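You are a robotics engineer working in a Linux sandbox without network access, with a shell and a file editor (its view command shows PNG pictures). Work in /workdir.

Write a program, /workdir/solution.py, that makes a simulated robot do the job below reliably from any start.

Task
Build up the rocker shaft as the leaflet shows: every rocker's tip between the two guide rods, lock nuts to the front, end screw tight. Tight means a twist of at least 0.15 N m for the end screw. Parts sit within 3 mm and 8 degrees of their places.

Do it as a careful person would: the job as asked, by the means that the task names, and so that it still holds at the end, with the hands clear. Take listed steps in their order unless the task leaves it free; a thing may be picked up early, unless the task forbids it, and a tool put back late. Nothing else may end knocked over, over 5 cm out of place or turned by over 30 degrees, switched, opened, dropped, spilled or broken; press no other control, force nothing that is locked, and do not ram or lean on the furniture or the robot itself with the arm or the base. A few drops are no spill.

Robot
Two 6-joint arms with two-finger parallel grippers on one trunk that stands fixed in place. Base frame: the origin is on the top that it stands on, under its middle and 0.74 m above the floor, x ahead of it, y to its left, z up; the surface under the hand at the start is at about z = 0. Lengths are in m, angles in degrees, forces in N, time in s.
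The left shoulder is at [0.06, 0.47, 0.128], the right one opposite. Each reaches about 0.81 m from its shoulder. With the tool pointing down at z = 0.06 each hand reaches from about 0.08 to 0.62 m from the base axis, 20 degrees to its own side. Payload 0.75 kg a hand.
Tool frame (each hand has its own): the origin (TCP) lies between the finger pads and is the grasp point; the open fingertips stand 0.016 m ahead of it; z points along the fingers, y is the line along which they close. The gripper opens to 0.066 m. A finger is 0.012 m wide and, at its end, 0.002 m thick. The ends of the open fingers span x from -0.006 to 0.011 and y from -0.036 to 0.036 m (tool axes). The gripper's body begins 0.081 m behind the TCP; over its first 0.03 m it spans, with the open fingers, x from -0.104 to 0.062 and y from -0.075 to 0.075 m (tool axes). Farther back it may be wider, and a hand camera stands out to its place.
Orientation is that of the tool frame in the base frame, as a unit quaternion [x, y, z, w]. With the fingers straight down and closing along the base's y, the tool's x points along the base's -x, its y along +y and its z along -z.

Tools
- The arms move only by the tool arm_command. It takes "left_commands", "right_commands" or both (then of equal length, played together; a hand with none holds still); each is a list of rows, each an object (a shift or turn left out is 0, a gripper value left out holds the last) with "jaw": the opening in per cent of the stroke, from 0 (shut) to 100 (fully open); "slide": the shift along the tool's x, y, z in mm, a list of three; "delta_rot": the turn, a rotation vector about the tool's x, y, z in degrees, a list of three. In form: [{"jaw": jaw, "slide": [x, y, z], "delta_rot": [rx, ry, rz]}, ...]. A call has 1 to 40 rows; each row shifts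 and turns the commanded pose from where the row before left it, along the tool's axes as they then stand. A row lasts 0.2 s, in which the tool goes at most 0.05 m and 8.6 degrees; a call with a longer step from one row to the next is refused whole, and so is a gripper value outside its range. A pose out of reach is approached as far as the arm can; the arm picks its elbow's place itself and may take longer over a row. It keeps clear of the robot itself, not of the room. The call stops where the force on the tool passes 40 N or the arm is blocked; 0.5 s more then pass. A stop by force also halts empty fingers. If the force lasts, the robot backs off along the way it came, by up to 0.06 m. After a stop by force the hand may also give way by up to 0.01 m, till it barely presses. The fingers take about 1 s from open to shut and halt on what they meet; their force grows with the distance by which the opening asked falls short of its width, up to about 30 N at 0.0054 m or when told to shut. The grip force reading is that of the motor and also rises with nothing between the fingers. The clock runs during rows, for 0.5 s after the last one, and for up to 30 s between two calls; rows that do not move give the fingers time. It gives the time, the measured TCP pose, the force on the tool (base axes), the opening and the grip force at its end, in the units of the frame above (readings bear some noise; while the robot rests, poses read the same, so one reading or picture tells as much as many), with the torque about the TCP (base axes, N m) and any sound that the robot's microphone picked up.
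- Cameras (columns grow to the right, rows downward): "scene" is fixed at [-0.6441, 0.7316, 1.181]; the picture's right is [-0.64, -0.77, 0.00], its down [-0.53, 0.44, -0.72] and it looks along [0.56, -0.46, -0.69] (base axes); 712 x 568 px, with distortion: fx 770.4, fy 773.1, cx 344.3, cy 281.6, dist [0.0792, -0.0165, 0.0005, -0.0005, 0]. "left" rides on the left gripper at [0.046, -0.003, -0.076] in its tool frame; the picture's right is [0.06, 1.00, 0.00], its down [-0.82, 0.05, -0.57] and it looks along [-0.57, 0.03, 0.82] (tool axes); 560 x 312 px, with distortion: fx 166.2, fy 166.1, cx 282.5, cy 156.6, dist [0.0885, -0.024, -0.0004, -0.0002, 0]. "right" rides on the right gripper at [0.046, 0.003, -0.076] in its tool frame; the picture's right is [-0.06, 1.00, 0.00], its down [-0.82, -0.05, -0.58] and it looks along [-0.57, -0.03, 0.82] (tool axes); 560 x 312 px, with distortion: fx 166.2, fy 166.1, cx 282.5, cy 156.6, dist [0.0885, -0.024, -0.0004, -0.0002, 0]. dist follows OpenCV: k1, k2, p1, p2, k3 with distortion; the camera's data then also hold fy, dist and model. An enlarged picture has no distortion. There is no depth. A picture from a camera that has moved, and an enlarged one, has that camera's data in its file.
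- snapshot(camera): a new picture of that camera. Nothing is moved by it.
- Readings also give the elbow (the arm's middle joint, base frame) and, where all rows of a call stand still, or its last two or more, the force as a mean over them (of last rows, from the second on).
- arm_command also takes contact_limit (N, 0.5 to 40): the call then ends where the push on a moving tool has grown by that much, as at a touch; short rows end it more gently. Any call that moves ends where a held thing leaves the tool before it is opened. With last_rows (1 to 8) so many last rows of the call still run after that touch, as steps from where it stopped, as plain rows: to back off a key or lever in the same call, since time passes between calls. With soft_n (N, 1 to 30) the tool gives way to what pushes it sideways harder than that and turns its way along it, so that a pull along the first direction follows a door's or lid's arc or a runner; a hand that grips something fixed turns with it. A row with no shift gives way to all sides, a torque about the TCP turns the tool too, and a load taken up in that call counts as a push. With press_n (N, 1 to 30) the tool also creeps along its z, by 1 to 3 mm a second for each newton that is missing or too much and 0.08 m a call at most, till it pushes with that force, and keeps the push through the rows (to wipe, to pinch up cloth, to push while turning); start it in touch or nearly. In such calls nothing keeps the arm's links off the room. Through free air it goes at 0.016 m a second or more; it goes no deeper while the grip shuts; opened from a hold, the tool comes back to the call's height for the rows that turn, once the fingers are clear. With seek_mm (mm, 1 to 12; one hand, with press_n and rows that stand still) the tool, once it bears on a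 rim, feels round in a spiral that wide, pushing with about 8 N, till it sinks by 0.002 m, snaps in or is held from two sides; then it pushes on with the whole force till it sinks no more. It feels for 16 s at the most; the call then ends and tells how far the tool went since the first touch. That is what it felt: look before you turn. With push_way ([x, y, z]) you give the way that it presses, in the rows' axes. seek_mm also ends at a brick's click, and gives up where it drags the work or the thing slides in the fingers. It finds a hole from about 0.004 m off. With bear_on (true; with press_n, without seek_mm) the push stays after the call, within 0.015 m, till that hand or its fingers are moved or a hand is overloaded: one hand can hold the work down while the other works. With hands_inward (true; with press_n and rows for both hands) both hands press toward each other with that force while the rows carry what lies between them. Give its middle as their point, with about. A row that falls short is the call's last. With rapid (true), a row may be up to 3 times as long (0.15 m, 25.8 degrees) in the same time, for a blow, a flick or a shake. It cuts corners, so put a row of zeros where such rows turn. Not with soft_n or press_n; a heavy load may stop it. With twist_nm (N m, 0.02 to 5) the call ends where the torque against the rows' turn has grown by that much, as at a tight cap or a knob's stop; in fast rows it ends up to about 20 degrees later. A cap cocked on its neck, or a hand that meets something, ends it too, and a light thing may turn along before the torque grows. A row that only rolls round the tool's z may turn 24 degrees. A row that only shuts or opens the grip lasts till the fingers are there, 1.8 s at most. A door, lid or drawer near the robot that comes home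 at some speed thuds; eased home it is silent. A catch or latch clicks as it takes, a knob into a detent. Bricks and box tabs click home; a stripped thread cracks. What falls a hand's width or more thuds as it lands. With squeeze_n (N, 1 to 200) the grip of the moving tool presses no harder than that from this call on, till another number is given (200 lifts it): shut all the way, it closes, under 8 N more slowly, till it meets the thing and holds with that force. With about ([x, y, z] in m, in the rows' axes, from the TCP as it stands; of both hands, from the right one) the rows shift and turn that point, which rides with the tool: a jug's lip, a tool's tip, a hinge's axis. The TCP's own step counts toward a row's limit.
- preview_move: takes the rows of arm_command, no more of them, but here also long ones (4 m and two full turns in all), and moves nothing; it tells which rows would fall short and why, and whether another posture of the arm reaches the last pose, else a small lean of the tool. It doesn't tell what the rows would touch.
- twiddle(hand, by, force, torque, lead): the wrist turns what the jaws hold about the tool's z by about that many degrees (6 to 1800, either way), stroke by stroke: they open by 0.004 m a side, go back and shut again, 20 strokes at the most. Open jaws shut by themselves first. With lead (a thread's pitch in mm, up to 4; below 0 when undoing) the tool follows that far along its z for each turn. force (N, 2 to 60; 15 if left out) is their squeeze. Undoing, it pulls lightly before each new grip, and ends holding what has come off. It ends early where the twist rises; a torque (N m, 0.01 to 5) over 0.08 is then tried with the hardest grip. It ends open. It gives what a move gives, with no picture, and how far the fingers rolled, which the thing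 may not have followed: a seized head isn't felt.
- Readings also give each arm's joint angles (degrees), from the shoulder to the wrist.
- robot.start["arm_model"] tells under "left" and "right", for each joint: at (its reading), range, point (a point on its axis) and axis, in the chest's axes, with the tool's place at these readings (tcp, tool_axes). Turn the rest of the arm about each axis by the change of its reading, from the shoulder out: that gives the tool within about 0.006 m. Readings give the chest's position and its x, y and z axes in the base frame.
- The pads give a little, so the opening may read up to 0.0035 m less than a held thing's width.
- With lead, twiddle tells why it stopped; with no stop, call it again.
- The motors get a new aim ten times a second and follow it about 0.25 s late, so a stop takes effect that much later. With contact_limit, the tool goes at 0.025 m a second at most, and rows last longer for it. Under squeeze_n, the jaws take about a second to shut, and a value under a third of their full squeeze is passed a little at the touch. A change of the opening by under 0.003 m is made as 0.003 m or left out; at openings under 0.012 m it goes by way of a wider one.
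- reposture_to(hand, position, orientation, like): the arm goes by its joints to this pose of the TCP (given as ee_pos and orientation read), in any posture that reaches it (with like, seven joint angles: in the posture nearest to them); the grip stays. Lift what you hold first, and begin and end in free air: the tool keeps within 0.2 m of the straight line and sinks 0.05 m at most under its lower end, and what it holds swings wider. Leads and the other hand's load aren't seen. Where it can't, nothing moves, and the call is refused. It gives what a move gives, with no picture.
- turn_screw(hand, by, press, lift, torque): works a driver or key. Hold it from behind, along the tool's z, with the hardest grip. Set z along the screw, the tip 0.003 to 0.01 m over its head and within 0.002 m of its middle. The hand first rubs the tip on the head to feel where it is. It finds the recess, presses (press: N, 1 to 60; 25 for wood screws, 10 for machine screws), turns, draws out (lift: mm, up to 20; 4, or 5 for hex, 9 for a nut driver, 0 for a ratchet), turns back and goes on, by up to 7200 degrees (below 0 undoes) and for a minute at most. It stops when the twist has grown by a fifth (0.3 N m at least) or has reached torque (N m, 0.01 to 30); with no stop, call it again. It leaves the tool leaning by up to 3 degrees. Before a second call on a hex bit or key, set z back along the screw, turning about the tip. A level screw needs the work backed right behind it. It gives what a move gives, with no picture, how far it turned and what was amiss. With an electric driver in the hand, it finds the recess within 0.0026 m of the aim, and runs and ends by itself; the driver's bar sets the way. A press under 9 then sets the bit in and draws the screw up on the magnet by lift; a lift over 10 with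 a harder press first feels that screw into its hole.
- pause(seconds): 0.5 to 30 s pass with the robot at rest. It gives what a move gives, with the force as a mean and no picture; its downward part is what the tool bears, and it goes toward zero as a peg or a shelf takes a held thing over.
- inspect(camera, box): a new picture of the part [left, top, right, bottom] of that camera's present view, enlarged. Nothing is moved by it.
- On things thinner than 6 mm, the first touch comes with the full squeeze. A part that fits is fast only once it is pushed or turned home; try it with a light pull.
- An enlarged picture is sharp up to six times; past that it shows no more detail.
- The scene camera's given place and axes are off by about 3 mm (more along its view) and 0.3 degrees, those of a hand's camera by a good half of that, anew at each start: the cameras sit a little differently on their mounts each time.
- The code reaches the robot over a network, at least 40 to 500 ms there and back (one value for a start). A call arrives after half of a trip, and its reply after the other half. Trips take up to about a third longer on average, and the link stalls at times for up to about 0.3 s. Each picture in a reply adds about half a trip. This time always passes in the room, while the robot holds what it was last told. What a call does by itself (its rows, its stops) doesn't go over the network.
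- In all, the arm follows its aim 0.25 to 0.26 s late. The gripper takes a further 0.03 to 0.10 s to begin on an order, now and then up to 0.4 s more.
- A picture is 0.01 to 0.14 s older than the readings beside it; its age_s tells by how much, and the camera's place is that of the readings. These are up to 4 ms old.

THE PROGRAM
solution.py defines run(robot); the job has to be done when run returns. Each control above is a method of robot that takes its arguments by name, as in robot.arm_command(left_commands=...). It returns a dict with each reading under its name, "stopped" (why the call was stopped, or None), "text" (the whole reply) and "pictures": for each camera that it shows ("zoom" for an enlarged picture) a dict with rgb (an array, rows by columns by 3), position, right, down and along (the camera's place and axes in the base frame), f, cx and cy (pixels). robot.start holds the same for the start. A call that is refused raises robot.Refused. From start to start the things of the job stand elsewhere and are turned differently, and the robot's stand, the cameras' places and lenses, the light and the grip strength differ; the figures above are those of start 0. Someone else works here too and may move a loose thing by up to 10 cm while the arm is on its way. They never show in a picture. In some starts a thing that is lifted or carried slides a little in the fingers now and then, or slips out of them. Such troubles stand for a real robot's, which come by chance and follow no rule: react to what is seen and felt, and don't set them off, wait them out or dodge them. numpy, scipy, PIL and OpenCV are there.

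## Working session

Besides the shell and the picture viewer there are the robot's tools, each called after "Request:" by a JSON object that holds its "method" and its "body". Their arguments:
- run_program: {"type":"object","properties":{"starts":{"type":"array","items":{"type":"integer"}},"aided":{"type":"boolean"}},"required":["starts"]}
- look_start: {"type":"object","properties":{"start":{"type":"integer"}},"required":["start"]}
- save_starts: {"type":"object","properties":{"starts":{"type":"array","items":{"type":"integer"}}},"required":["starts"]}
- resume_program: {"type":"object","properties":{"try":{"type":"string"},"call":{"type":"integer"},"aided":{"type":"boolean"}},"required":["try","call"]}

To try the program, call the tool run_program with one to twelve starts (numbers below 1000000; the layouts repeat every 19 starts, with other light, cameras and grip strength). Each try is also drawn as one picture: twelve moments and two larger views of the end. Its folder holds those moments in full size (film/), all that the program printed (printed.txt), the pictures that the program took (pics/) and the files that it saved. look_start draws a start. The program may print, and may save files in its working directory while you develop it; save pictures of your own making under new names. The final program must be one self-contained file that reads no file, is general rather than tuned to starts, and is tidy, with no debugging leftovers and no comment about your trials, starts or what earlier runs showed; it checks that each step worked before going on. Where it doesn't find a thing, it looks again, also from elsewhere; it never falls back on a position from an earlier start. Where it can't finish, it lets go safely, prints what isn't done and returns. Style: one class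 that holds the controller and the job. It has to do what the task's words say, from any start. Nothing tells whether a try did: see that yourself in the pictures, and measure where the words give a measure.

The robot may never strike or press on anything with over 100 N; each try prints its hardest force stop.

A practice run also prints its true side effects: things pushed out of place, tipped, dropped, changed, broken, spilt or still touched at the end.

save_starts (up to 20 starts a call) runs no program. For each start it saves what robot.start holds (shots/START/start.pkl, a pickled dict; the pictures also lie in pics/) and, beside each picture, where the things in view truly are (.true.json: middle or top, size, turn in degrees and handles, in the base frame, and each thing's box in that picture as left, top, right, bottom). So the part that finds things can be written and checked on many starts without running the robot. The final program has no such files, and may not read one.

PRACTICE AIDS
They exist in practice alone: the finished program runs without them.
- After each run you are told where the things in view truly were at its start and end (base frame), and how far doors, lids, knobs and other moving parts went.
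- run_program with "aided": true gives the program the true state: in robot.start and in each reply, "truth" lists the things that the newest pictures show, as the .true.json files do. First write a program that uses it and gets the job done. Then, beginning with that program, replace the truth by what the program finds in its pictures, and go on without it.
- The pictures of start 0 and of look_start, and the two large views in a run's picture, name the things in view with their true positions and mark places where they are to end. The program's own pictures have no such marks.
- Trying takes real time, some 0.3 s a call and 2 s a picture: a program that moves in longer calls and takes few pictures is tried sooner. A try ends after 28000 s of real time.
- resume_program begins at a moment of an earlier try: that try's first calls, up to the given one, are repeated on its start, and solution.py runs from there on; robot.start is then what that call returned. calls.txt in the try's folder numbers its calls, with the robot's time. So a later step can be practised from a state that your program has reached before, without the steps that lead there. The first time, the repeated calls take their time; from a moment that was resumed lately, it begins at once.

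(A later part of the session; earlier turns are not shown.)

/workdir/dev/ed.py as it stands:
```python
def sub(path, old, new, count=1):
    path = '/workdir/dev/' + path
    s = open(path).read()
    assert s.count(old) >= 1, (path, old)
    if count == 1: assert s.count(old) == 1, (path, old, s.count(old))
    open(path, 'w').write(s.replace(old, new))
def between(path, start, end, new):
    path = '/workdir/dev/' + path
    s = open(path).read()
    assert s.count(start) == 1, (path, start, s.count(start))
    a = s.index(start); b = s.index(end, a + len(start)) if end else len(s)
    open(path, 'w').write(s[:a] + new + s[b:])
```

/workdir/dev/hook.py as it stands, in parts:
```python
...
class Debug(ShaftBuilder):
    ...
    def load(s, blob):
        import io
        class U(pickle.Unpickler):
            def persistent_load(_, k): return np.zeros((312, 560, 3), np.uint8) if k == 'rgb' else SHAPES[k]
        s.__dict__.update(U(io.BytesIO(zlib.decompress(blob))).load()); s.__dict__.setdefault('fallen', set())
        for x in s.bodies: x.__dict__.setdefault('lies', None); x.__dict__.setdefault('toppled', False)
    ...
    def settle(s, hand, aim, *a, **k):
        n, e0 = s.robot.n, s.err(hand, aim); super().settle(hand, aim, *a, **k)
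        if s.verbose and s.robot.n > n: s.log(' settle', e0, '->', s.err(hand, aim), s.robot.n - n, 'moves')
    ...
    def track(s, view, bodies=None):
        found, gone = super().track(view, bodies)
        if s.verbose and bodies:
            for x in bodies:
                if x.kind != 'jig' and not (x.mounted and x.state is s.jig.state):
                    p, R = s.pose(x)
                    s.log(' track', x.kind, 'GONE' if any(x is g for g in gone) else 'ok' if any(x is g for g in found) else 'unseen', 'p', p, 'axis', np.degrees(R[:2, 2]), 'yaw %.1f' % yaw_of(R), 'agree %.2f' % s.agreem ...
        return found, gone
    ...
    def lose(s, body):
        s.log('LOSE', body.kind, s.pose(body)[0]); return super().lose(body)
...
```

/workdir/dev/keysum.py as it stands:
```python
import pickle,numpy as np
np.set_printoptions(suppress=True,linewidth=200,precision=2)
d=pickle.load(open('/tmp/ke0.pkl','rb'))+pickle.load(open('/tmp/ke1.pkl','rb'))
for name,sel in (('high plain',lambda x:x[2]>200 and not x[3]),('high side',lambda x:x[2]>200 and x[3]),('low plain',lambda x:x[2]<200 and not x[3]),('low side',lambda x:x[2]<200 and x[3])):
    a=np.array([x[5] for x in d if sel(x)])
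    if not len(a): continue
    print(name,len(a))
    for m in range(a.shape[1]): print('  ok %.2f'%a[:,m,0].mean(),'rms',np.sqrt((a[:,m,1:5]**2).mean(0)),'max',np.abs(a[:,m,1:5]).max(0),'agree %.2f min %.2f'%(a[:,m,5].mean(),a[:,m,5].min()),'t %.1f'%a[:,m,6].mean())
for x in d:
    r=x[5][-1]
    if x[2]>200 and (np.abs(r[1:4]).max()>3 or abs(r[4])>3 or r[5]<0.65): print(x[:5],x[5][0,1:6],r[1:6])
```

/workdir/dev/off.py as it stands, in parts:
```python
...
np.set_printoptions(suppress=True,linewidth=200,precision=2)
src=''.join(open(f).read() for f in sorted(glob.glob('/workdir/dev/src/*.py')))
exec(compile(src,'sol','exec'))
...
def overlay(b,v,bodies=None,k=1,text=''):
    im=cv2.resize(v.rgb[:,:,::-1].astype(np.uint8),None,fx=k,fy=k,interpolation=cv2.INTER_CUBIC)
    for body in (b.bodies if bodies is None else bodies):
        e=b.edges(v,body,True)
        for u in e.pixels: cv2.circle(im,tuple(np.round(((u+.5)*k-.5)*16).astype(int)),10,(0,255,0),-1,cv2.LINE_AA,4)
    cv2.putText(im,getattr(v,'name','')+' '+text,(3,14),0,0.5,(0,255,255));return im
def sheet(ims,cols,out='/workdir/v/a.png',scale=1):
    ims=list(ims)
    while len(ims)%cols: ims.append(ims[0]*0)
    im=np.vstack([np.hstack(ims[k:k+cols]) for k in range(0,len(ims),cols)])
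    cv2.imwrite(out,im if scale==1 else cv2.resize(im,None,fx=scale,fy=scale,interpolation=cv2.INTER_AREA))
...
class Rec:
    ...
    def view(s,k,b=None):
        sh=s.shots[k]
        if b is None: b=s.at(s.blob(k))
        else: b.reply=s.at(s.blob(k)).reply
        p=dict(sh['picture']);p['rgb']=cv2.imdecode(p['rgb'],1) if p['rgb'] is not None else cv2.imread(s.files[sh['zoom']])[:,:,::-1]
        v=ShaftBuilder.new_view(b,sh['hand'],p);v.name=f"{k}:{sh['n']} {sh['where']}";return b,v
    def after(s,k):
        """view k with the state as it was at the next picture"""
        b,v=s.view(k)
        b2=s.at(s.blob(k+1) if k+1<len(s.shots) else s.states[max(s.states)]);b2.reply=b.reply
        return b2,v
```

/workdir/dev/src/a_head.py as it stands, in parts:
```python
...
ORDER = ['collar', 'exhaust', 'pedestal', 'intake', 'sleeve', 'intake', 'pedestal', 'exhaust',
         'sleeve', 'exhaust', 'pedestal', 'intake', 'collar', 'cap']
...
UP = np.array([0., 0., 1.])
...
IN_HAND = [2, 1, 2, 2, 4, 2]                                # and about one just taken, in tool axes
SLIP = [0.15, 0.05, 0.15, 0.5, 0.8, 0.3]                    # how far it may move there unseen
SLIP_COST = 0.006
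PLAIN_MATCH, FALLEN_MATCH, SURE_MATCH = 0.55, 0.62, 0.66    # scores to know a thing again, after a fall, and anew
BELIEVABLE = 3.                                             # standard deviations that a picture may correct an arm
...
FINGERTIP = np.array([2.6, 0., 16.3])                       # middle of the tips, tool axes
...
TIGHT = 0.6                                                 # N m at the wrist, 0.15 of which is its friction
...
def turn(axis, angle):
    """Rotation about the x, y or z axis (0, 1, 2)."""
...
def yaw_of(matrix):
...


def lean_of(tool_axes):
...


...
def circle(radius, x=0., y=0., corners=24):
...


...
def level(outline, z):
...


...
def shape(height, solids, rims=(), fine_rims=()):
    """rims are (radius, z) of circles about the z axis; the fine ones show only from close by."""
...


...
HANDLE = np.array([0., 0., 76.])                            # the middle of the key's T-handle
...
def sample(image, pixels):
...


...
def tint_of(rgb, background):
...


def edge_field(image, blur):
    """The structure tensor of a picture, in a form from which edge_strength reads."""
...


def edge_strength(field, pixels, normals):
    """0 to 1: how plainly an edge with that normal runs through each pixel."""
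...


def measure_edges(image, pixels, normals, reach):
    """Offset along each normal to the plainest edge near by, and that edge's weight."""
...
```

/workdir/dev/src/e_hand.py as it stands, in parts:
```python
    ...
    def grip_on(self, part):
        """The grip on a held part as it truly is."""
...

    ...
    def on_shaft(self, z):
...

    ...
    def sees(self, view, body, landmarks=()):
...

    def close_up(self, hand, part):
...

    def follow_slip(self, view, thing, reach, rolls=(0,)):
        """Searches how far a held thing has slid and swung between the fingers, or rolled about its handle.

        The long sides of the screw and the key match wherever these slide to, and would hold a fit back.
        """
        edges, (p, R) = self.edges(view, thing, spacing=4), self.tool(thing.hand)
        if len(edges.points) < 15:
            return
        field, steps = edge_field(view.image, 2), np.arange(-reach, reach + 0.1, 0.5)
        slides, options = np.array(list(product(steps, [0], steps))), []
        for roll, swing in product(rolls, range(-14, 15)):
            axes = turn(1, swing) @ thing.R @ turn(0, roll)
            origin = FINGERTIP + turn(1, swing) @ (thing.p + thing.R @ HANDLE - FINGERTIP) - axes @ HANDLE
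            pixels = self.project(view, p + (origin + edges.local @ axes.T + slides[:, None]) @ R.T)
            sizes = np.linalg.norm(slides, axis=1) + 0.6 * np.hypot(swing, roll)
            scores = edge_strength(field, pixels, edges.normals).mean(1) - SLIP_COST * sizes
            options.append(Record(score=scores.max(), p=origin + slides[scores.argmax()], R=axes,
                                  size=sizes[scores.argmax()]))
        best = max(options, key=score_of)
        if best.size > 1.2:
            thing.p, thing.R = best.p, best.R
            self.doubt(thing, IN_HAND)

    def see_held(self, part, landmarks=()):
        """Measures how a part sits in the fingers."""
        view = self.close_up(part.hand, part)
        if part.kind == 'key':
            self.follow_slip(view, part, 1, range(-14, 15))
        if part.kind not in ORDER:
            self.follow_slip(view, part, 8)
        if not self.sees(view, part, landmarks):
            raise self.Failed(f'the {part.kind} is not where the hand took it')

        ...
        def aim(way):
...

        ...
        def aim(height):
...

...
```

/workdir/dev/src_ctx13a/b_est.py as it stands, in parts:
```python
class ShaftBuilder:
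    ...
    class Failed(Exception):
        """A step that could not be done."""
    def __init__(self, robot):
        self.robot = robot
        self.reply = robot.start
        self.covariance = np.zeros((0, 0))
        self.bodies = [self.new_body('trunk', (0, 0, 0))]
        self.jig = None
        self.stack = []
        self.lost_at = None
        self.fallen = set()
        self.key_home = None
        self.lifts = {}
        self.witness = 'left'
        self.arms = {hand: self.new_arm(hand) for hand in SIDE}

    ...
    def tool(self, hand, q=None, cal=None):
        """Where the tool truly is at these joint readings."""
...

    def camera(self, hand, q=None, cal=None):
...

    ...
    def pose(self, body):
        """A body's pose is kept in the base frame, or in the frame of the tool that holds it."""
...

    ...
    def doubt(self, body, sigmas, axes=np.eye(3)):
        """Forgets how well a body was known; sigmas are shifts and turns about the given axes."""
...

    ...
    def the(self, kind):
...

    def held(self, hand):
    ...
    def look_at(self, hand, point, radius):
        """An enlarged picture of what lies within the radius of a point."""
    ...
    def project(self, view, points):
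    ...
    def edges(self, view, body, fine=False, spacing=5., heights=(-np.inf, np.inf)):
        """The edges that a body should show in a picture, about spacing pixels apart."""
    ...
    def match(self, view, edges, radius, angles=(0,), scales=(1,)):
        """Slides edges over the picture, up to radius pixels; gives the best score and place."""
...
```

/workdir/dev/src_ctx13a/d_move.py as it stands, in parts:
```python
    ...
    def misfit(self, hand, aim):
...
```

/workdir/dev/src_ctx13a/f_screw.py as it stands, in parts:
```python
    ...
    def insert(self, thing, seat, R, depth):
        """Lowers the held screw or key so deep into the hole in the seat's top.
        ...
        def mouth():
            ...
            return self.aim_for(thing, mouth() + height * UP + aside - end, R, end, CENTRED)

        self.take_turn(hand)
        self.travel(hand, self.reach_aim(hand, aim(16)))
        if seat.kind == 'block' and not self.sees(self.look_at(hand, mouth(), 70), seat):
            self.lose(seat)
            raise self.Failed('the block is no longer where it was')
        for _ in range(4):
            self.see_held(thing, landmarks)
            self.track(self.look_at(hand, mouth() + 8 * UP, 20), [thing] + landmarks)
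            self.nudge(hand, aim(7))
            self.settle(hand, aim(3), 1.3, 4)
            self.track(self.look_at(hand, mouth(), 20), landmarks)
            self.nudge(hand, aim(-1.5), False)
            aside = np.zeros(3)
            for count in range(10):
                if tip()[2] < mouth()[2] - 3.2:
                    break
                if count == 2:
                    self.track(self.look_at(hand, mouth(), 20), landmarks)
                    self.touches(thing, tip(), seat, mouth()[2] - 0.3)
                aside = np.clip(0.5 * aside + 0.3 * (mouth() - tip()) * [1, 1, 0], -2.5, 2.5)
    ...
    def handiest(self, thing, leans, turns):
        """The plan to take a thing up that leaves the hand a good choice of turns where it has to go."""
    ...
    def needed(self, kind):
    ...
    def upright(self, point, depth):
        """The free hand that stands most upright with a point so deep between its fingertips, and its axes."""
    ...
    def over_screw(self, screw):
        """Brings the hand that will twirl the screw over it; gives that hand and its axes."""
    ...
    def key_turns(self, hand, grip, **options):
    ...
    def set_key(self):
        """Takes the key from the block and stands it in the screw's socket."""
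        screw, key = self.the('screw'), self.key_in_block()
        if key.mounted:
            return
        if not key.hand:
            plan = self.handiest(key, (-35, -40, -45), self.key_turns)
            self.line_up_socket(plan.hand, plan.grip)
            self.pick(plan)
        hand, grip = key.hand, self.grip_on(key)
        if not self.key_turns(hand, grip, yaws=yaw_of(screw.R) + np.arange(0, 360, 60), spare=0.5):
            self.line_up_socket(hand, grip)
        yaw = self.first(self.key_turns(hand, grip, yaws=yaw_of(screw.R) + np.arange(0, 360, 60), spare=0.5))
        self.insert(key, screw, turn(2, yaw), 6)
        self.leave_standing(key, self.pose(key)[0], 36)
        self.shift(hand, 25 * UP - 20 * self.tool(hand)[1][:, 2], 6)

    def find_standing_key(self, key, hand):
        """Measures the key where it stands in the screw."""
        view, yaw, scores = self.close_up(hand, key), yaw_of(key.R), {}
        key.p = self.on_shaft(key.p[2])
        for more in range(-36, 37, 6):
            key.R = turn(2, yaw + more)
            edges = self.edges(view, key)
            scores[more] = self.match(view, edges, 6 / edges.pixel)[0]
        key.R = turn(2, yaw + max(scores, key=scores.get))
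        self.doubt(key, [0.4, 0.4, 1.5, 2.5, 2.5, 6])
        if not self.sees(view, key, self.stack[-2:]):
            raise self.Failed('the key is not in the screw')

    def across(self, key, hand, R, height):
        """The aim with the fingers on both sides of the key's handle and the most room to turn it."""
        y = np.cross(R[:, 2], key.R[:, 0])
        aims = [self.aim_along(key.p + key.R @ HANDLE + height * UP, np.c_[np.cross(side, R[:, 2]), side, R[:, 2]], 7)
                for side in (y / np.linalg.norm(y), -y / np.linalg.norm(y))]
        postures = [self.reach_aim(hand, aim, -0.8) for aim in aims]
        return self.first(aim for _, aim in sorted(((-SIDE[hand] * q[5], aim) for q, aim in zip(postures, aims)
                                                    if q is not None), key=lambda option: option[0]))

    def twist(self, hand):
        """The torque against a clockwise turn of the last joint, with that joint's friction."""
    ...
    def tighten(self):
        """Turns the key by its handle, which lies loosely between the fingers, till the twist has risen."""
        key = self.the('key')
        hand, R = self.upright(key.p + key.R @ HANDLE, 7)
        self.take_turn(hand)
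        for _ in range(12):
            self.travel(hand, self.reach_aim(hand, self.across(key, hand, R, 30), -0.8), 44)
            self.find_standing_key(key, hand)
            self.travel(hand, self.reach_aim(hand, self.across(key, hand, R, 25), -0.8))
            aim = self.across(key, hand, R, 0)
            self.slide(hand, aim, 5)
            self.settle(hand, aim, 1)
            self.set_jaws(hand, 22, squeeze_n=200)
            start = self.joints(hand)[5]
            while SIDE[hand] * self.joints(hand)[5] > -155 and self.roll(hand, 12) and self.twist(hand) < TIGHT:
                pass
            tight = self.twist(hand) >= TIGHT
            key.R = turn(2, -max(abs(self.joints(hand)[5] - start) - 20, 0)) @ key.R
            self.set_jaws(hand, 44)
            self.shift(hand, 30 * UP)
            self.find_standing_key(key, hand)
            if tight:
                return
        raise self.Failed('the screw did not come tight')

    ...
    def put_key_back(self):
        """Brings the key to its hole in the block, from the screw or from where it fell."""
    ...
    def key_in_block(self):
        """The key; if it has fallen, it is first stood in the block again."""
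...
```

```bash
cat /tmp/bash_jobs.1000/83fd99f5c48c/stdout | cut -c1-200; cat /tmp/bash_jobs.1000/83fd99f5c48c/stderr | tail
```

```text
high plain 87
  ok 1.00 rms [1.9  0.76 1.83 1.78] max [6.53 2.55 5.   5.72] agree 0.88 min 0.64 t 0.0
  ok 1.00 rms [1.4  0.77 1.31 1.06] max [5.82 2.63 6.21 4.03] agree 0.95 min 0.80 t 0.3
  ok 1.00 rms [1.76 0.78 1.4  0.95] max [6.3  2.69 6.21 1.98] agree 0.94 min 0.69 t 0.6
  ok 1.00 rms [1.41 0.77 1.3  1.04] max [5.82 2.63 6.21 4.03] agree 0.95 min 0.80 t 0.6
  ok 1.00 rms [1.43 0.77 1.31 0.96] max [5.82 2.63 6.21 2.51] agree 0.95 min 0.80 t 0.7
high side 40
  ok 0.97 rms [1.84 1.54 0.74 2.21] max [5.87 6.26 1.49 7.82] agree 0.72 min 0.37 t 0.0
  ok 1.00 rms [1.74 1.62 1.61 1.3 ] max [5.5  6.5  7.92 6.94] agree 0.73 min 0.47 t 0.4
  ok 1.00 rms [1.53 1.36 1.53 2.11] max [ 2.57  5.74  6.15 10.02] agree 0.74 min 0.48 t 0.8
  ok 1.00 rms [1.52 1.56 1.33 0.67] max [2.57 6.78 5.26 2.26] agree 0.74 min 0.51 t 0.7
  ok 1.00 rms [1.52 1.56 1.34 0.58] max [2.57 6.91 5.27 1.52] agree 0.74 min 0.51 t 0.9
low plain 68
  ok 1.00 rms [2.64 2.03 1.28 2.3 ] max [6.35 5.31 6.89 6.5 ] agree 0.89 min 0.52 t 0.0
  ok 1.00 rms [2.38 2.07 0.94 1.54] max [6.22 5.31 2.36 6.5 ] agree 0.93 min 0.75 t 0.3
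  ok 1.00 rms [2.32 2.19 0.88 1.68] max [6.14 5.31 2.34 6.5 ] agree 0.94 min 0.75 t 0.6
  ok 1.00 rms [2.37 2.16 0.95 1.59] max [6.14 5.31 2.36 6.5 ] agree 0.94 min 0.75 t 0.5
  ok 1.00 rms [2.37 2.16 0.95 1.58] max [6.14 5.31 2.36 6.5 ] agree 0.94 min 0.75 t 0.6
low side 57
  ok 1.00 rms [1.92 2.28 1.17 0.83] max [5.12 5.58 3.42 2.45] agree 0.73 min 0.50 t 0.0
  ok 1.00 rms [2.11 2.54 1.11 0.97] max [4.78 6.89 3.42 3.34] agree 0.79 min 0.64 t 0.4
  ok 1.00 rms [1.71 2.28 1.09 0.72] max [4.92 6.02 3.42 1.77] agree 0.79 min 0.68 t 0.8
  ok 1.00 rms [1.72 2.34 1.06 0.71] max [4.65 6.89 3.42 1.77] agree 0.80 min 0.65 t 0.8
  ok 1.00 rms [1.73 2.35 1.06 0.71] max [4.65 6.89 3.42 1.77] agree 0.80 min 0.65 t 0.9
('040_start104', 217, np.float64(267.3971164902531), np.False_, 9) [ 3.41 -0.81 -3.22 -5.42  0.83] [ 5.09 -0.58  1.13 -2.51  0.82]
('040_start104', 221, np.float64(263.88694066898796), np.False_, 2) [ 1.57 -0.42 -2.69  0.    0.85] [-0.09 -0.36 -6.21  1.92  0.8 ]
('037_start19', 242, np.float64(286.77518188479786), np.True_, 0) [ 2.69 -1.26 -0.49  0.68  0.65] [ 2.3  -1.07 -0.23  0.53  0.63]
('037_start25', 226, np.float64(283.4377541789504), np.True_, 1) [ 0.15  0.09 -1.1   0.5   0.69] [ 1.86  1.48 -1.56 -0.55  0.54]
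('037_start31', 218, np.float64(270.5814237480634), np.False_, 3) [ 0.11  0.73  0.25 -1.91  0.88] [5.82 0.76 1.46 1.36 0.84]
('039_start5', 284, np.float64(287.086302621039), np.True_, 0) [-1.36 -0.14 -1.01  0.78  0.62] [-1.2  -0.05 -0.92  0.78  0.63]
('042_start117', 221, np.float64(285.9199977321918), np.False_, 4) [ 1.68  2.55  0.8  -3.29  0.8 ] [-0.03  2.63 -3.19  0.17  0.99]
('042_start117', 225, np.float64(263.6677871985284), np.False_, 6) [ 6.1   0.82  1.51 -3.75  0.68] [ 3.53  0.87 -2.48 -1.14  0.94]
('042_start119', 197, np.float64(267.31860597501185), np.True_, 10) [-5.87 -4.14  0.28 -7.82  0.47] [-0.56 -6.91 -5.27 -0.39  0.59]
('042_start119', 198, np.float64(285.32136024063385), np.True_, 10) [-5.44 -3.79 -0.18 -7.66  0.37] [-2.51 -5.39 -4.27 -0.37  0.51]
```

```bash
cd /workdir/dev; cat > /tmp/t.py <<'E'
import sys; sys.path.insert(0,'/workdir/dev')
from off import *
ims=[]
for run,k in (('042_start112',211),('042_start114',226),('042_start120',218),('042_start121',192),('042_start116',223),('042_start122',208)):
    r=Rec(run); b,v=r.view(k); b.verbose=False; h=b.held(v.hand)
    b.follow_slip(v,h,8); b.follow_slip(v,h,1,range(-14,15)); b.follow_slip(v,h,4); b.sees(v,h,b.stack[-3:])
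    p,R=b.pose(h); eye=(b.camera(v.hand)[0]-p)@R
    e=b.edges(v,h); off_,w=measure_edges(v.smooth,e.pixels,e.normals,5)
    sh=(e.local[:,2]>3)&(e.local[:,2]<50)
    print(run,'eye dir %.0f'%np.degrees(np.arctan2(eye[1],eye[0])),'shank off px',np.median(off_[sh&(e.normals[:,0]>0)]),np.median(off_[sh&(e.normals[:,0]<0)]),'tip',off_[e.local[:,2]<1],'pixel',np.linalg.norm(eye-[0,0,25])/v.focal)
    im=overlay(b,v,[h],4,run); c=(b.project(v,p+R[:,2]*12)*4).astype(int); c=np.clip(c,250,np.array(im.shape[1::-1])-250)
    ims.append(im[c[1]-250:c[1]+250,c[0]-250:c[0]+250])
sheet(ims,3,scale=1)
E
python3 /tmp/t.py
```

```text
042_start112 eye dir -158 shank off px -0.21898934245109558 -0.020764547865837812 tip [-0.42 -0.44 -0.04 -0.22] pixel 0.434655272778428
042_start114 eye dir 154 shank off px -0.3357512280344963 -0.08543344214558601 tip [-0.71 -0.32 -0.42 -0.25] pixel 0.428883428158292
042_start120 eye dir -23 shank off px -0.11422926187515259 -0.16446687281131744 tip [-0.23 -0.19 -0.61 -0.32 -0.44] pixel 0.4366773287433997
042_start121 eye dir 179 shank off px -0.2809031903743744 -0.3707060441374779 tip [-0.33 -0.2  -0.37] pixel 0.4580625679086573
042_start116 eye dir -158 shank off px -0.3375741317868233 -0.35426846146583557 tip [-0.44 -0.48 -0.36 -0.66] pixel 0.4301347182018414
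042_start122 eye dir 30 shank off px 0.2499060407280922 -0.08827986568212509 tip [-0.14 -0.21 -0.65  0.85 -2.63] pixel 0.42301733662025
```

View /workdir/v/a.png

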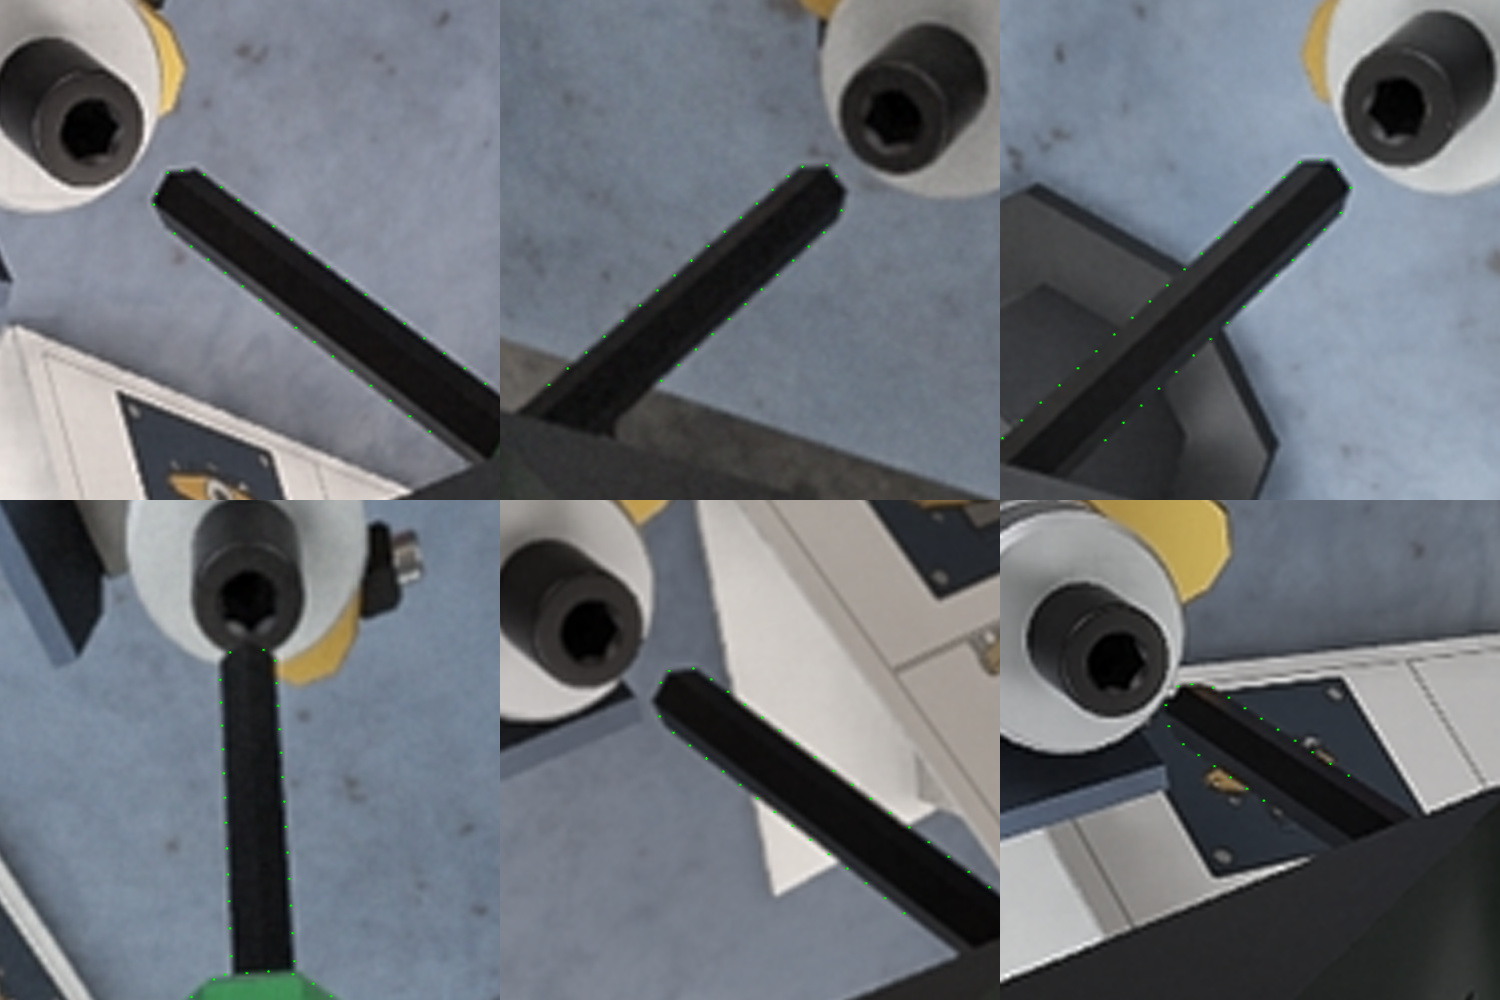

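```bash
cd /workdir/dev; python3 keyeval.py screw 0 m0 m1 & python3 keyeval.py screw 1 m0 m1; wait; python3 keysum.py | cut -c1-170 | head -30
```

```text
high plain 103
  ok 1.00 rms [0.86 0.61 2.28 2.23] max [2.64 2.43 7.24 7.05] agree 0.91 min 0.17 t 0.0
  ok 1.00 rms [1.29 0.62 2.54 2.28] max [5.25 2.43 9.75 7.05] agree 0.95 min 0.53 t 0.2
low plain 39
  ok 1.00 rms [1.45 2.25 0.76 1.71] max [3.67 6.2  1.7  3.93] agree 0.95 min 0.62 t 0.0
  ok 1.00 rms [1.43 2.32 1.44 1.93] max [3.67 6.2  3.36 5.13] agree 0.98 min 0.74 t 0.2
('037_start34', 185, np.float64(276.79908338408256), np.False_, 4) [ 1.09 -0.43 -0.2  -3.17  1.  ] [ 1.09 -0.43 -0.2  -3.17  1.  ]
('037_start36', 181, np.float64(300.1629814007599), np.False_, 5) [ 0.41 -0.1  -0.84 -3.55  1.  ] [ 0.41 -0.1  -0.84 -3.55  1.  ]
('039_start12', 222, np.float64(293.2836479367277), np.False_, 1) [-0.78 -0.32  0.22 -0.67  0.88] [-2.04  1.08 -3.71  0.53  0.62]
('039_start16', 319, np.float64(306.76475998709174), np.False_, 1) [-1.11 -0.18  1.61 -0.55  0.88] [-4.27 -0.02  8.77  1.85  0.79]
('039_start16', 323, np.float64(280.87299045436777), np.False_, 2) [-1.77 -0.55  4.87 -1.28  0.95] [-1.77 -0.55  4.87 -1.28  0.95]
('039_start16', 324, np.float64(292.07633226805297), np.False_, 2) [-2.57 -0.4   4.43 -0.84  0.46] [-3.04 -0.72 -0.9   3.75  0.58]
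('039_start16', 328, np.float64(281.06563227329843), np.False_, 1) [-0.12 -0.23  5.14 -0.27  0.17] [ 1.23 -0.22  4.07  0.14  0.96]
('039_start16', 329, np.float64(300.8255560314954), np.False_, 2) [-1.11 -0.33  4.76 -0.08  0.71] [-1.74 -0.36  7.83  0.18  0.93]
('039_start16', 333, np.float64(278.63117212629226), np.False_, 2) [ 0.15 -0.13  4.9  -1.85  0.7 ] [2.99 0.04 1.65 3.43 1.  ]
('039_start16', 334, np.float64(297.20506966281573), np.False_, 2) [ 0.42 -0.69  5.21 -1.34  0.83] [ 0.42 -0.69  5.21 -1.34  0.83]
('039_start16', 339, np.float64(302.744994702801), np.False_, 2) [-0.44 -1.88  5.27 -0.09  0.62] [-1.2  -1.7   9.75 -0.65  0.86]
('039_start16', 343, np.float64(282.15901264062427), np.False_, 2) [ 0.97  0.74  5.66 -1.41  0.46] [2.23 1.19 5.16 0.25 0.88]
('039_start16', 344, np.float64(298.4605602113508), np.False_, 2) [ 2.24  0.1   6.67 -1.08  0.56] [ 2.79  0.77  7.46 -1.41  0.88]
('039_start16', 348, np.float64(274.3006460114523), np.False_, 3) [ 0.61 -0.17  5.55 -2.3   0.42] [ 2.66 -0.68 -2.64  5.79  0.54]
('039_start16', 349, np.float64(292.7395993270704), np.False_, 3) [ 1.1   0.06  5.96 -2.72  0.43] [ 5.25  1.17  1.74 -0.58  0.77]
('039_start16', 352, np.float64(279.2400110575463), np.False_, 0) [-1.46 -1.37  7.24  0.55  0.66] [-1.46 -1.37  7.24  0.55  0.66]
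('040_start106', 185, np.float64(299.10194672583134), np.False_, 8) [ 0.89  0.25  0.1  -7.05  1.  ] [ 0.89  0.25  0.1  -7.05  1.  ]
('040_start106', 188, np.float64(278.9287329999774), np.False_, 6) [ 0.6   0.37  0.93 -4.22  1.  ] [ 0.6   0.37  0.93 -4.22  1.  ]
('042_start112', 187, np.float64(278.5782377486459), np.False_, 3) [-1.04  0.65  0.58 -2.6   0.53] [-1.04  0.65  0.58 -2.6   0.53]
('042_start122', 176, np.float64(295.7391222804846), np.False_, 7) [ 1.85  0.24 -1.26 -5.67  0.77] [ 1.85  0.24 -1.26 -5.67  0.77]
('042_start122', 180, np.float64(278.1869348644546), np.False_, 6) [ 0.34  0.13  1.19 -4.97  1.  ] [ 0.34  0.13  1.19 -4.97  1.  ]
('039_start5', 255, np.float64(291.17694559831904), np.False_, 1) [0.39 0.21 0.16 0.18 0.96] [ 3.62  0.43 -7.81  2.61  1.  ]
('040_start103', 210, np.float64(299.1354303282566), np.False_, 5) [ 0.93 -0.14 -1.86 -3.76  1.  ] [ 0.93 -0.14 -1.86 -3.76  1.  ]
('040_start105', 180, np.float64(280.139677962334), np.False_, 6) [ 1.04 -0.3  -2.81 -2.94  0.51] [ 0.51 -0.28 -0.85 -2.98  0.56]
```

```bash
cd /workdir/dev; cat > /tmp/t.py <<'E'
import sys; sys.path.insert(0,'/workdir/dev')
from off import *
ims=[]
for run,k in (('039_start16',318),('039_start16',319),('039_start16',323),('039_start16',329),('039_start5',255),('040_start106',185),('042_start122',176),('042_start112',183)):
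    r=Rec(run); b,v=r.after(k)
    im=overlay(b,v,[b.the('screw')],2,run)
    ims.append(im[60:560,360:760]); print(r.shots[k]['where'],b.the('screw').p,b.the('screw').lies is not None, lean_of(b.tool(v.hand)[1]))
sheet(ims,4,scale=1)
E
python3 /tmp/t.py; grep -v '^\s*$' ../runs/039_start16/printed.txt | grep -E "MISHAP|LOSE|PICK|MARK" | tail -32 | cut -c1-150
```

```text
close_up<see_held [ 1.85 -0.48 18.56] True -39.85753638715432
close_up<see_held [ 1.72 -0.48 18.55] True 38.39747354927517
close_up<see_held [ 2.63 -0.42 15.22] True 37.9340886607611
close_up<see_held [ 2.08 -0.47 14.72] True 38.5909356429891
close_up<see_held [ 0.48  0.14 17.63] True 39.26419314161582
close_up<see_held [ 0.03 -0.32 21.47] False 29.824128437193917
close_up<see_held [-1.04 -0.11 21.75] False 30.594563870645022
close_up<see_held [-2.55  0.23 18.87] False 37.67326721297146
[690 t=1289 v236] LOSE intake [ 369.91 -149.1    34.94]
[697 t=1300 v240] PICK intake [ 388.38 -160.63] yaw -30 right cost 0.5 50.5 lean 30 head 180 [31.27 36.03 81.49 26.42 76.8  52.2 ]
[725 t=1341 v249] MISHAP the intake did not go onto the shaft ['mount', 'thread', 'thread']
[743 t=1366 v252] MARK check_seat 
[744 t=1366 v253] MARK mount 13
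[744 t=1366 v253] PICK collar [147.11  -4.37] yaw -1 left cost 15.9 48 lean 41 head -90 [ 74.29  17.97 121.45  84.89  11.11  82.81]
[760 t=1406 v257] MISHAP test drop ['mount', 'thread', 'drop']
[761 t=1407 v257] LOSE collar [187.51 203.21  76.65]
[767 t=1418 v261] PICK collar [189.05 205.33] yaw 91 left cost 1.5 48 lean 72 head -180 [ 67.84  12.63 117.37  -6.54  67.71 -18.2 ]
[786 t=1460 v266] LOSE collar [270.9  251.48  14.26]
[792 t=1467 v270] PICK collar [269.05 253.67] yaw 1 left cost 0.1 48 lean 30 head 105 [ 52.64  22.75 106.84  -9.76  79.8  -16.41]
[814 t=1511 v277] MARK check_seat 
[815 t=1511 v278] MARK mount 14
[815 t=1511 v278] PICK cap [ 270.82 -209.46] yaw 5 right cost 0.0 48 lean 30 head -135 [50.95 28.23 96.4   0.51 83.11  0.75]
[834 t=1550 v284] MARK check_seat 
[835 t=1550 v285] MARK set_screw 
[835 t=1550 v285] PICK screw [ 288.15 -387.77] yaw -68 right cost 0.0 33 lean 28 head -90 [ 20.65   8.63 118.85  -0.93  78.12  -1.67]
[848 t=1580 v289] MISHAP test drop ['set_screw', 'insert', 'drop']
[849 t=1581 v289] LOSE screw [ 191.52 -199.27  119.84]
[857 t=1586 v295] PICK screw [ 228.15 -205.11] yaw -180 right cost 0.3 33 lean -30 head 0 [ 43.97  19.26 112.11  21.26  70.06  32.8 ]
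[875 t=1643 v300] LOSE screw [ 299.12 -175.13    6.84]
[883 t=1656 v305] PICK screw [ 302.01 -177.92] yaw 179 right cost 0.3 33 lean 70 head -180 [40.19 29.48 94.23 19.41 78.03 33.38]
[900 t=1688 v310] LOSE screw [ 298.01 -173.16    7.15]
[907 t=1695 v315] PICK screw [ 298.52 -175.49] yaw -150 right cost 8.9 33 lean 40 head -0 [ 63.03   4.28 141.39 -92.28  18.41 119.06]
[998 t=1816 v339] MISHAP the screw did not go into its hole ['set_screw', 'insert', 'insert']
[1053 t=1880 v353] MARK run_screw_down 
[1152 t=2057 v365] MARK set_key 
[1152 t=2057 v365] PICK key [ 352.88 -361.14] yaw -68 right cost 3.9 36 lean -35 head -0 [  -0.44    4.65  118.33   33.06   72.78 -127.16]
[1201 t=2133 v379] MARK tighten 
[1263 t=2227 v383] MARK put_key_back 
[1263 t=2227 v383] PICK key [247.14   5.34] yaw -138 right cost 12.6 42.6 lean -21 head -22 [58.84 -3.37 86.13 32.86 51.21 19.34]
[1293 t=2279 v392] MARK clear_hands 
```

View /workdir/v/a.png

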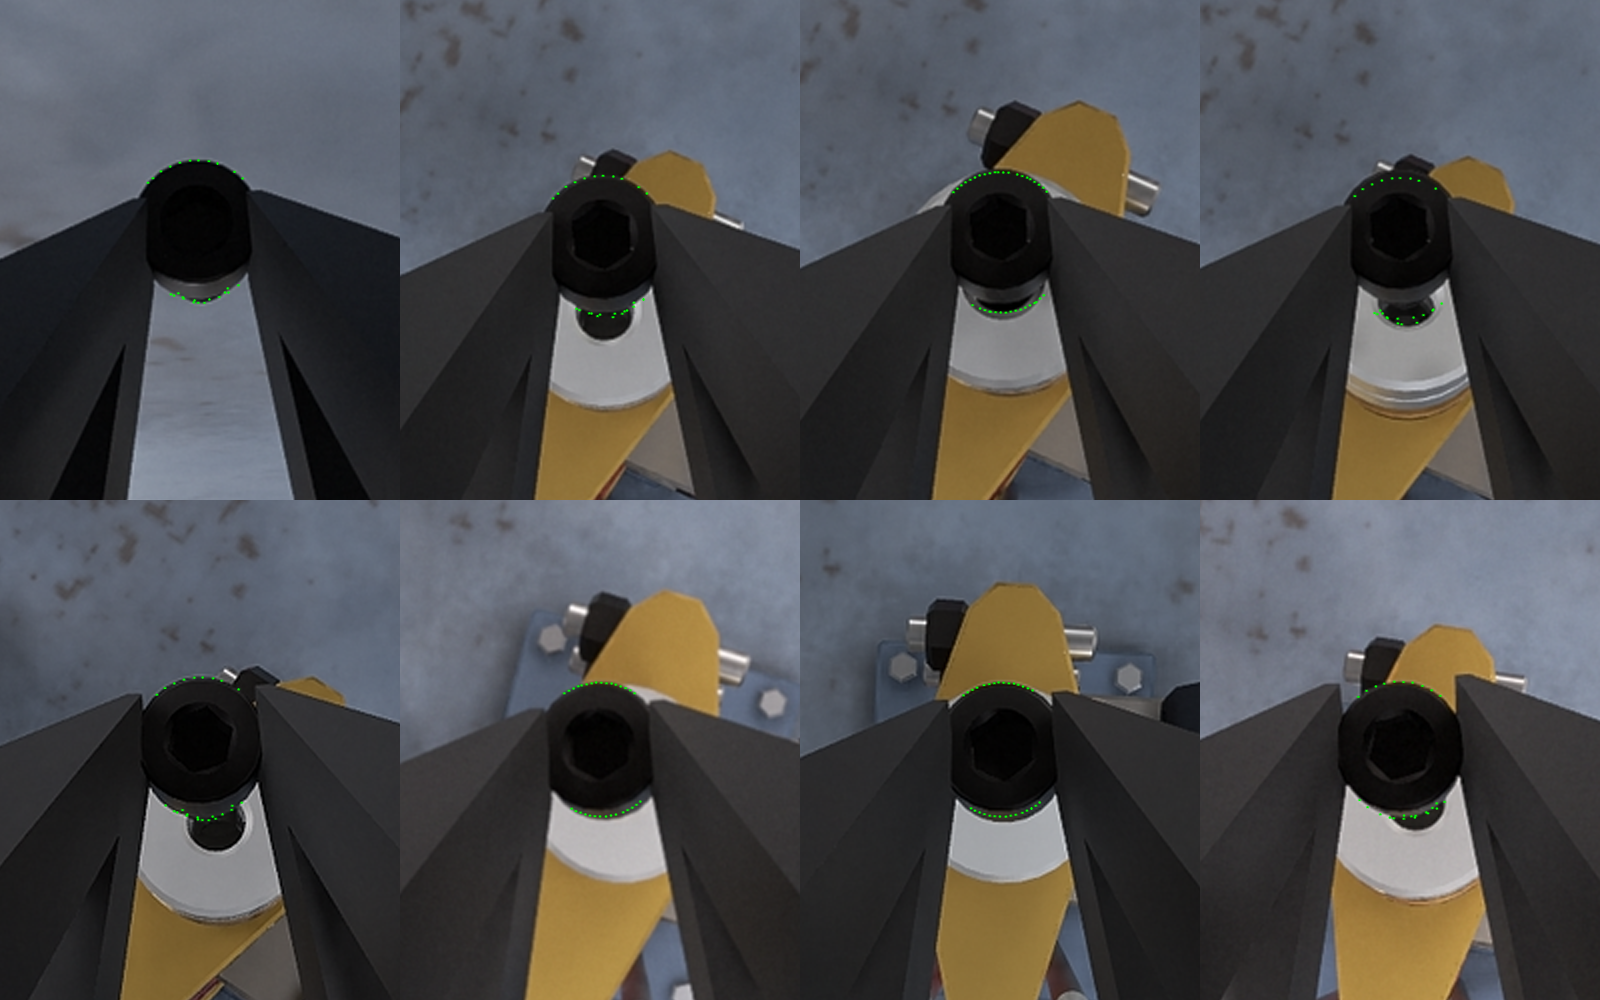

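```bash
cd /workdir/dev; cat > /tmp/e.py <<'E'
import sys; sys.path.insert(0,'/workdir/dev')
from ed import *
between('src/e_hand.py','    def follow_slip(self, view, thing','    def see_held(','''    def follow_slip(self, view, key, reach, rolls):
        """Searches how far the held key has slid and swung between the fingers, and rolled about its handle.

        Its long sides match wherever it slides to, and would hold a fit back.
        """
        edges, (p, R) = self.edges(view, key, spacing=4), self.tool(key.hand)
        if len(edges.points) < 15:
            return
        field, steps = edge_field(view.image, 2), np.arange(-reach, reach + 0.1, 0.5)
        slides, options = np.array(list(product(steps, [0], steps))), []
        for roll, swing in product(rolls, range(-14, 15)):
            axes = turn(1, swing) @ key.R @ turn(0, roll)
            origin = FINGERTIP + turn(1, swing) @ (key.p + key.R @ HANDLE - FINGERTIP) - axes @ HANDLE
            pixels = self.project(view, p + (origin + edges.local @ axes.T + slides[:, None]) @ R.T)
            sizes = np.linalg.norm(slides, axis=1) + 0.6 * np.hypot(swing, roll)
            scores = edge_strength(field, pixels, edges.normals).mean(1) - 0.006 * sizes
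            best = scores.argmax()
            options.append(Record(score=scores[best], size=sizes[best], p=origin + slides[best], R=axes))
        slip = max(options, key=score_of)
        if slip.size > 1.2:
            key.p, key.R = slip.p, slip.R
            self.doubt(key, IN_HAND)

''')
sub('src/e_hand.py','''            self.follow_slip(view, part, 1, range(-14, 15))
        if part.kind not in ORDER:
            self.follow_slip(view, part, 8)
''','''            for reach, rolls in ((8, [0]), (1, range(-14, 15)), (4, [0])):
                self.follow_slip(view, part, reach, rolls)
''')
sub('src/a_head.py','SLIP_COST = 0.006\n','')
sub('src/f_screw.py','''            self.see_held(thing, landmarks)
            self.track(self.look_at(hand, mouth() + 8 * UP, 20), [thing] + landmarks)
''','''            self.see_held(thing, landmarks)
            if self.misfit(hand, aim(16)) > 4:
                self.settle(hand, aim(16), 2, 3)
                self.see_held(thing, landmarks)
            self.track(self.look_at(hand, mouth() + 8 * UP, 20), [thing] + landmarks)
''')
sub('src/f_screw.py','''        if key.mounted:
            return
        if not key.hand:
            plan = self.handiest(key, (-35''','''        if key.mounted:
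            return
        if key.hand and not self.key_turns(key.hand, self.grip_on(key)):
            self.put_key_back()
            key = self.key_in_block()
        if not key.hand:
            plan = self.handiest(key, (-35''')
between('src/f_screw.py','    def find_standing_key(self, key, hand):','    def across(','''    def find_standing_key(self, key, hand):
        """Measures the key where it stands in the screw; with nothing green there, it has fallen out."""
        view, yaw, scores = self.close_up(hand, key), yaw_of(key.R), {}
        key.p = self.on_shaft(key.p[2])
        for more in range(-90, 90, 6):
            key.R = turn(2, yaw + more)
            edges = self.edges(view, key)
            scores[more] = self.match(view, edges, 6 / edges.pixel)[0] - abs(more) / 1000
        key.R = turn(2, yaw + max(scores, key=scores.get))
        self.doubt(key, [0.4, 0.4, 1.5, 2.5, 2.5, 6])
        if self.sees(view, key, self.stack[-2:]):
            return
        handle = sample(view.rgb, self.project(view, level(circle(12), HANDLE[2]) + key.p))
        if 'green' not in tint_of(handle, np.median(view.rgb, (0, 1))):
            self.fallen.add('key')
            self.lose(key)
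        raise self.Failed('the key is not in the screw')

''')
sub('src/f_screw.py','''        key = self.the('key')
        hand, R = self.upright(key.p + key.R @ HANDLE, 7)
''','''        if self.tight:
            return
        if not self.needed('key').mounted:
            self.over_screw(self.the('screw'))              # the key may have turned it before it fell
            self.set_key()
        key = self.the('key')
        hand, R = self.upright(key.p + key.R @ HANDLE, 7)
''')
sub('src/f_screw.py','''            tight = self.twist(hand) >= TIGHT
''','''            self.tight = self.twist(hand) >= TIGHT
''')
sub('src/f_screw.py','''            if tight:
                return
''','''            if self.tight:
                return
''')
sub('src/b_est.py','''        self.key_home = None
''','''        self.key_home = None
        self.tight = False
''')
sub('hook.py',"s.__dict__.setdefault('fallen', set())","s.__dict__.setdefault('fallen', set()); s.__dict__.setdefault('tight', False)")
E
python3 /tmp/e.py; cat e15.py e17.py res.py; grep -n "" src/f_screw.py | sed -n '/def tighten/,/def home_turns/p'
```

```text
def main(b):
    b.build()


def drop(b, part, lean, side=0, height=70, spots=None):
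    hand = part.hand
    if spots is None:
        spots = np.array(list(product(range(190, 340, 20), SIDE[hand] * np.arange(80, 300, 20), [8.])))
        spots = spots[np.argsort(-b.distance(spots, [x for x in b.bodies if x is not part]))][:25]
    for s in spots:
        for swing in (0, 20, -20, 40, -40, 60, -60, 90, -90, 180, 150, -150, 120, -120):
            R = leaning(SIDE[hand] * (90 + swing) * (1 if lean < 0 else -1), lean, side)
            q = b.reach(hand, s * [1, 1, 0] + height * UP - R @ part.p, R, 3)
            if q is not None and b.clearance(hand, q, 50) > 1:
                b.travel(hand, q); b.log('DROP', part.kind, s, 'tilt %.0f' % np.degrees(np.arccos(b.pose(part)[1][2, 2])))
                b.set_jaws(hand, 60); b.shift(hand, 50 * UP)
                raise b.Failed('test drop')
    b.log('no drop pose')


def once(b, tag, p):
    done = b.__dict__.setdefault('done', set())
    if 'seed' not in b.__dict__: b.seed = int(abs(b.arms['left'].cal[:9]).sum() * 1e4)
    rng = np.random.default_rng([b.seed, zlib.crc32(str(tag).encode())])
    if tag in done or rng.random() > p: return None
    done.add(tag); return rng


def thread(b, part, seat):
    rng = once(b, len(b.stack), {'cap': 0.7, 'collar': 0.2, 'sleeve': 0.3, 'pedestal': 0.25}.get(part.kind, 0.27))
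    if rng:
        lean, u = lean_of(part.R.T), rng.random()
        if u < 0.2 and part.kind != 'cap': drop(b, part, lean, 0, 130, [b.jig.p + b.jig.R @ [-35, 45 * s, 0] for s in (SIDE[part.hand], 1)])
        elif part.kind in ROCKERS and u < 0.35: drop(b, part, lean, 80, 75)
        elif part.kind in ROCKERS or part.kind == 'cap': drop(b, part, -88, 0, 75)
        else: drop(b, part, lean - 90, 0, 30)
    return ShaftBuilder.thread(b, part, seat)


def align(b, part, R, height, tolerance):
    ShaftBuilder.align(b, part, R, height, tolerance)
    if height == 6 and once(b, ('over', len(b.stack)), 0.03):
        b.log('DROP over the shaft'); b.set_jaws(part.hand, 60); raise b.Failed('test drop')


def insert(b, thing, seat, R, depth):
    if once(b, (thing.kind, seat.kind), 0.7 if thing.kind == 'screw' else 0.4):
        drop(b, thing, lean_of(thing.R.T) + 15 * (thing.kind == 'key'), 0, 70 if thing.kind == 'screw' else 45)
    return ShaftBuilder.insert(b, thing, seat, R, depth)


Debug.thread, Debug.align, Debug.insert = thread, align, insert


def main(b):
    b.build()
# res.py RUN CALL -> prints RESUME line to /workdir/dev/resume.txt
from off import *
r=Rec(sys.argv[1]);n=int(sys.argv[2])
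blob=r.states[n] if n in r.states else next(r.blob(k) for k,s in enumerate(r.shots) if s['n']==n)
open('/workdir/dev/resume.txt','w').write('\n\nRESUME = (%d, %r)\n'%(n,base64.b85encode(blob).decode()))
253:    def tighten(self):
254:        """Turns the key by its handle, which lies loosely between the fingers, till the twist has risen."""
255:        if self.tight:
256:            return
257:        if not self.needed('key').mounted:
258:            self.over_screw(self.the('screw'))              # the key may have turned it before it fell
259:            self.set_key()
260:        key = self.the('key')
261:        hand, R = self.upright(key.p + key.R @ HANDLE, 7)
262:        self.take_turn(hand)
263:        for _ in range(12):
264:            self.travel(hand, self.reach_aim(hand, self.across(key, hand, R, 30), -0.8), 44)
265:            self.find_standing_key(key, hand)
266:            self.travel(hand, self.reach_aim(hand, self.across(key, hand, R, 25), -0.8))
267:            aim = self.across(key, hand, R, 0)
268:            self.slide(hand, aim, 5)
269:            self.settle(hand, aim, 1)
270:            self.set_jaws(hand, 22, squeeze_n=200)
271:            start = self.joints(hand)[5]
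272:            while SIDE[hand] * self.joints(hand)[5] > -155 and self.roll(hand, 12) and self.twist(hand) < TIGHT:
273:                pass
274:            self.tight = self.twist(hand) >= TIGHT
275:            key.R = turn(2, -max(abs(self.joints(hand)[5] - start) - 20, 0)) @ key.R
276:            self.set_jaws(hand, 44)
277:            self.shift(hand, 30 * UP)
278:            self.find_standing_key(key, hand)
279:            if self.tight:
280:                return
281:        raise self.Failed('the screw did not come tight')
282:
283:    def home_turns(self, hand, grip):
```

```bash
cd /workdir/dev; cat > /tmp/e.py <<'E'
import sys; sys.path.insert(0,'/workdir/dev')
from ed import *
sub('src/f_screw.py','''        if not self.needed('key').mounted:
            self.over_screw(self.the('screw'))              # the key may have turned it before it fell
            self.set_key()
        key = self.the('key')
''','''        if self.needed('key').lies and not self.the('key').hand:
            self.over_screw(self.the('screw'))              # the key may have turned it before it fell
        self.set_key()
        key = self.the('key')
''')
E
python3 /tmp/e.py; ls ../runs/042_start117/film; grep -v '^\s*$' ../runs/042_start117/printed.txt | grep MARK | tail -6; grep -v '^\s*$' ../runs/042_start119/printed.txt | grep MARK | tail -6
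```

```text
00_0s.png
01_45s.png
02_97s.png
03_153s.png
04_219s.png
05_313s.png
06_489s.png
07_672s.png
08_832s.png
09_973s.png
10_1209s.png
11_1378s.png
[633 t=1098 v200] MARK check_seat 
[634 t=1098 v201] MARK set_screw 
[659 t=1143 v209] MARK run_screw_down 
[735 t=1286 v217] MARK set_key 
[770 t=1344 v230] MARK tighten 
[787 t=1370 v237] MARK clear_hands 
[533 t=851 v173] MARK set_screw 
[556 t=887 v181] MARK run_screw_down 
[629 t=1017 v189] MARK set_key 
[752 t=1216 v227] MARK tighten 
[823 t=1323 v233] MARK put_key_back 
[855 t=1380 v242] MARK clear_hands 
```

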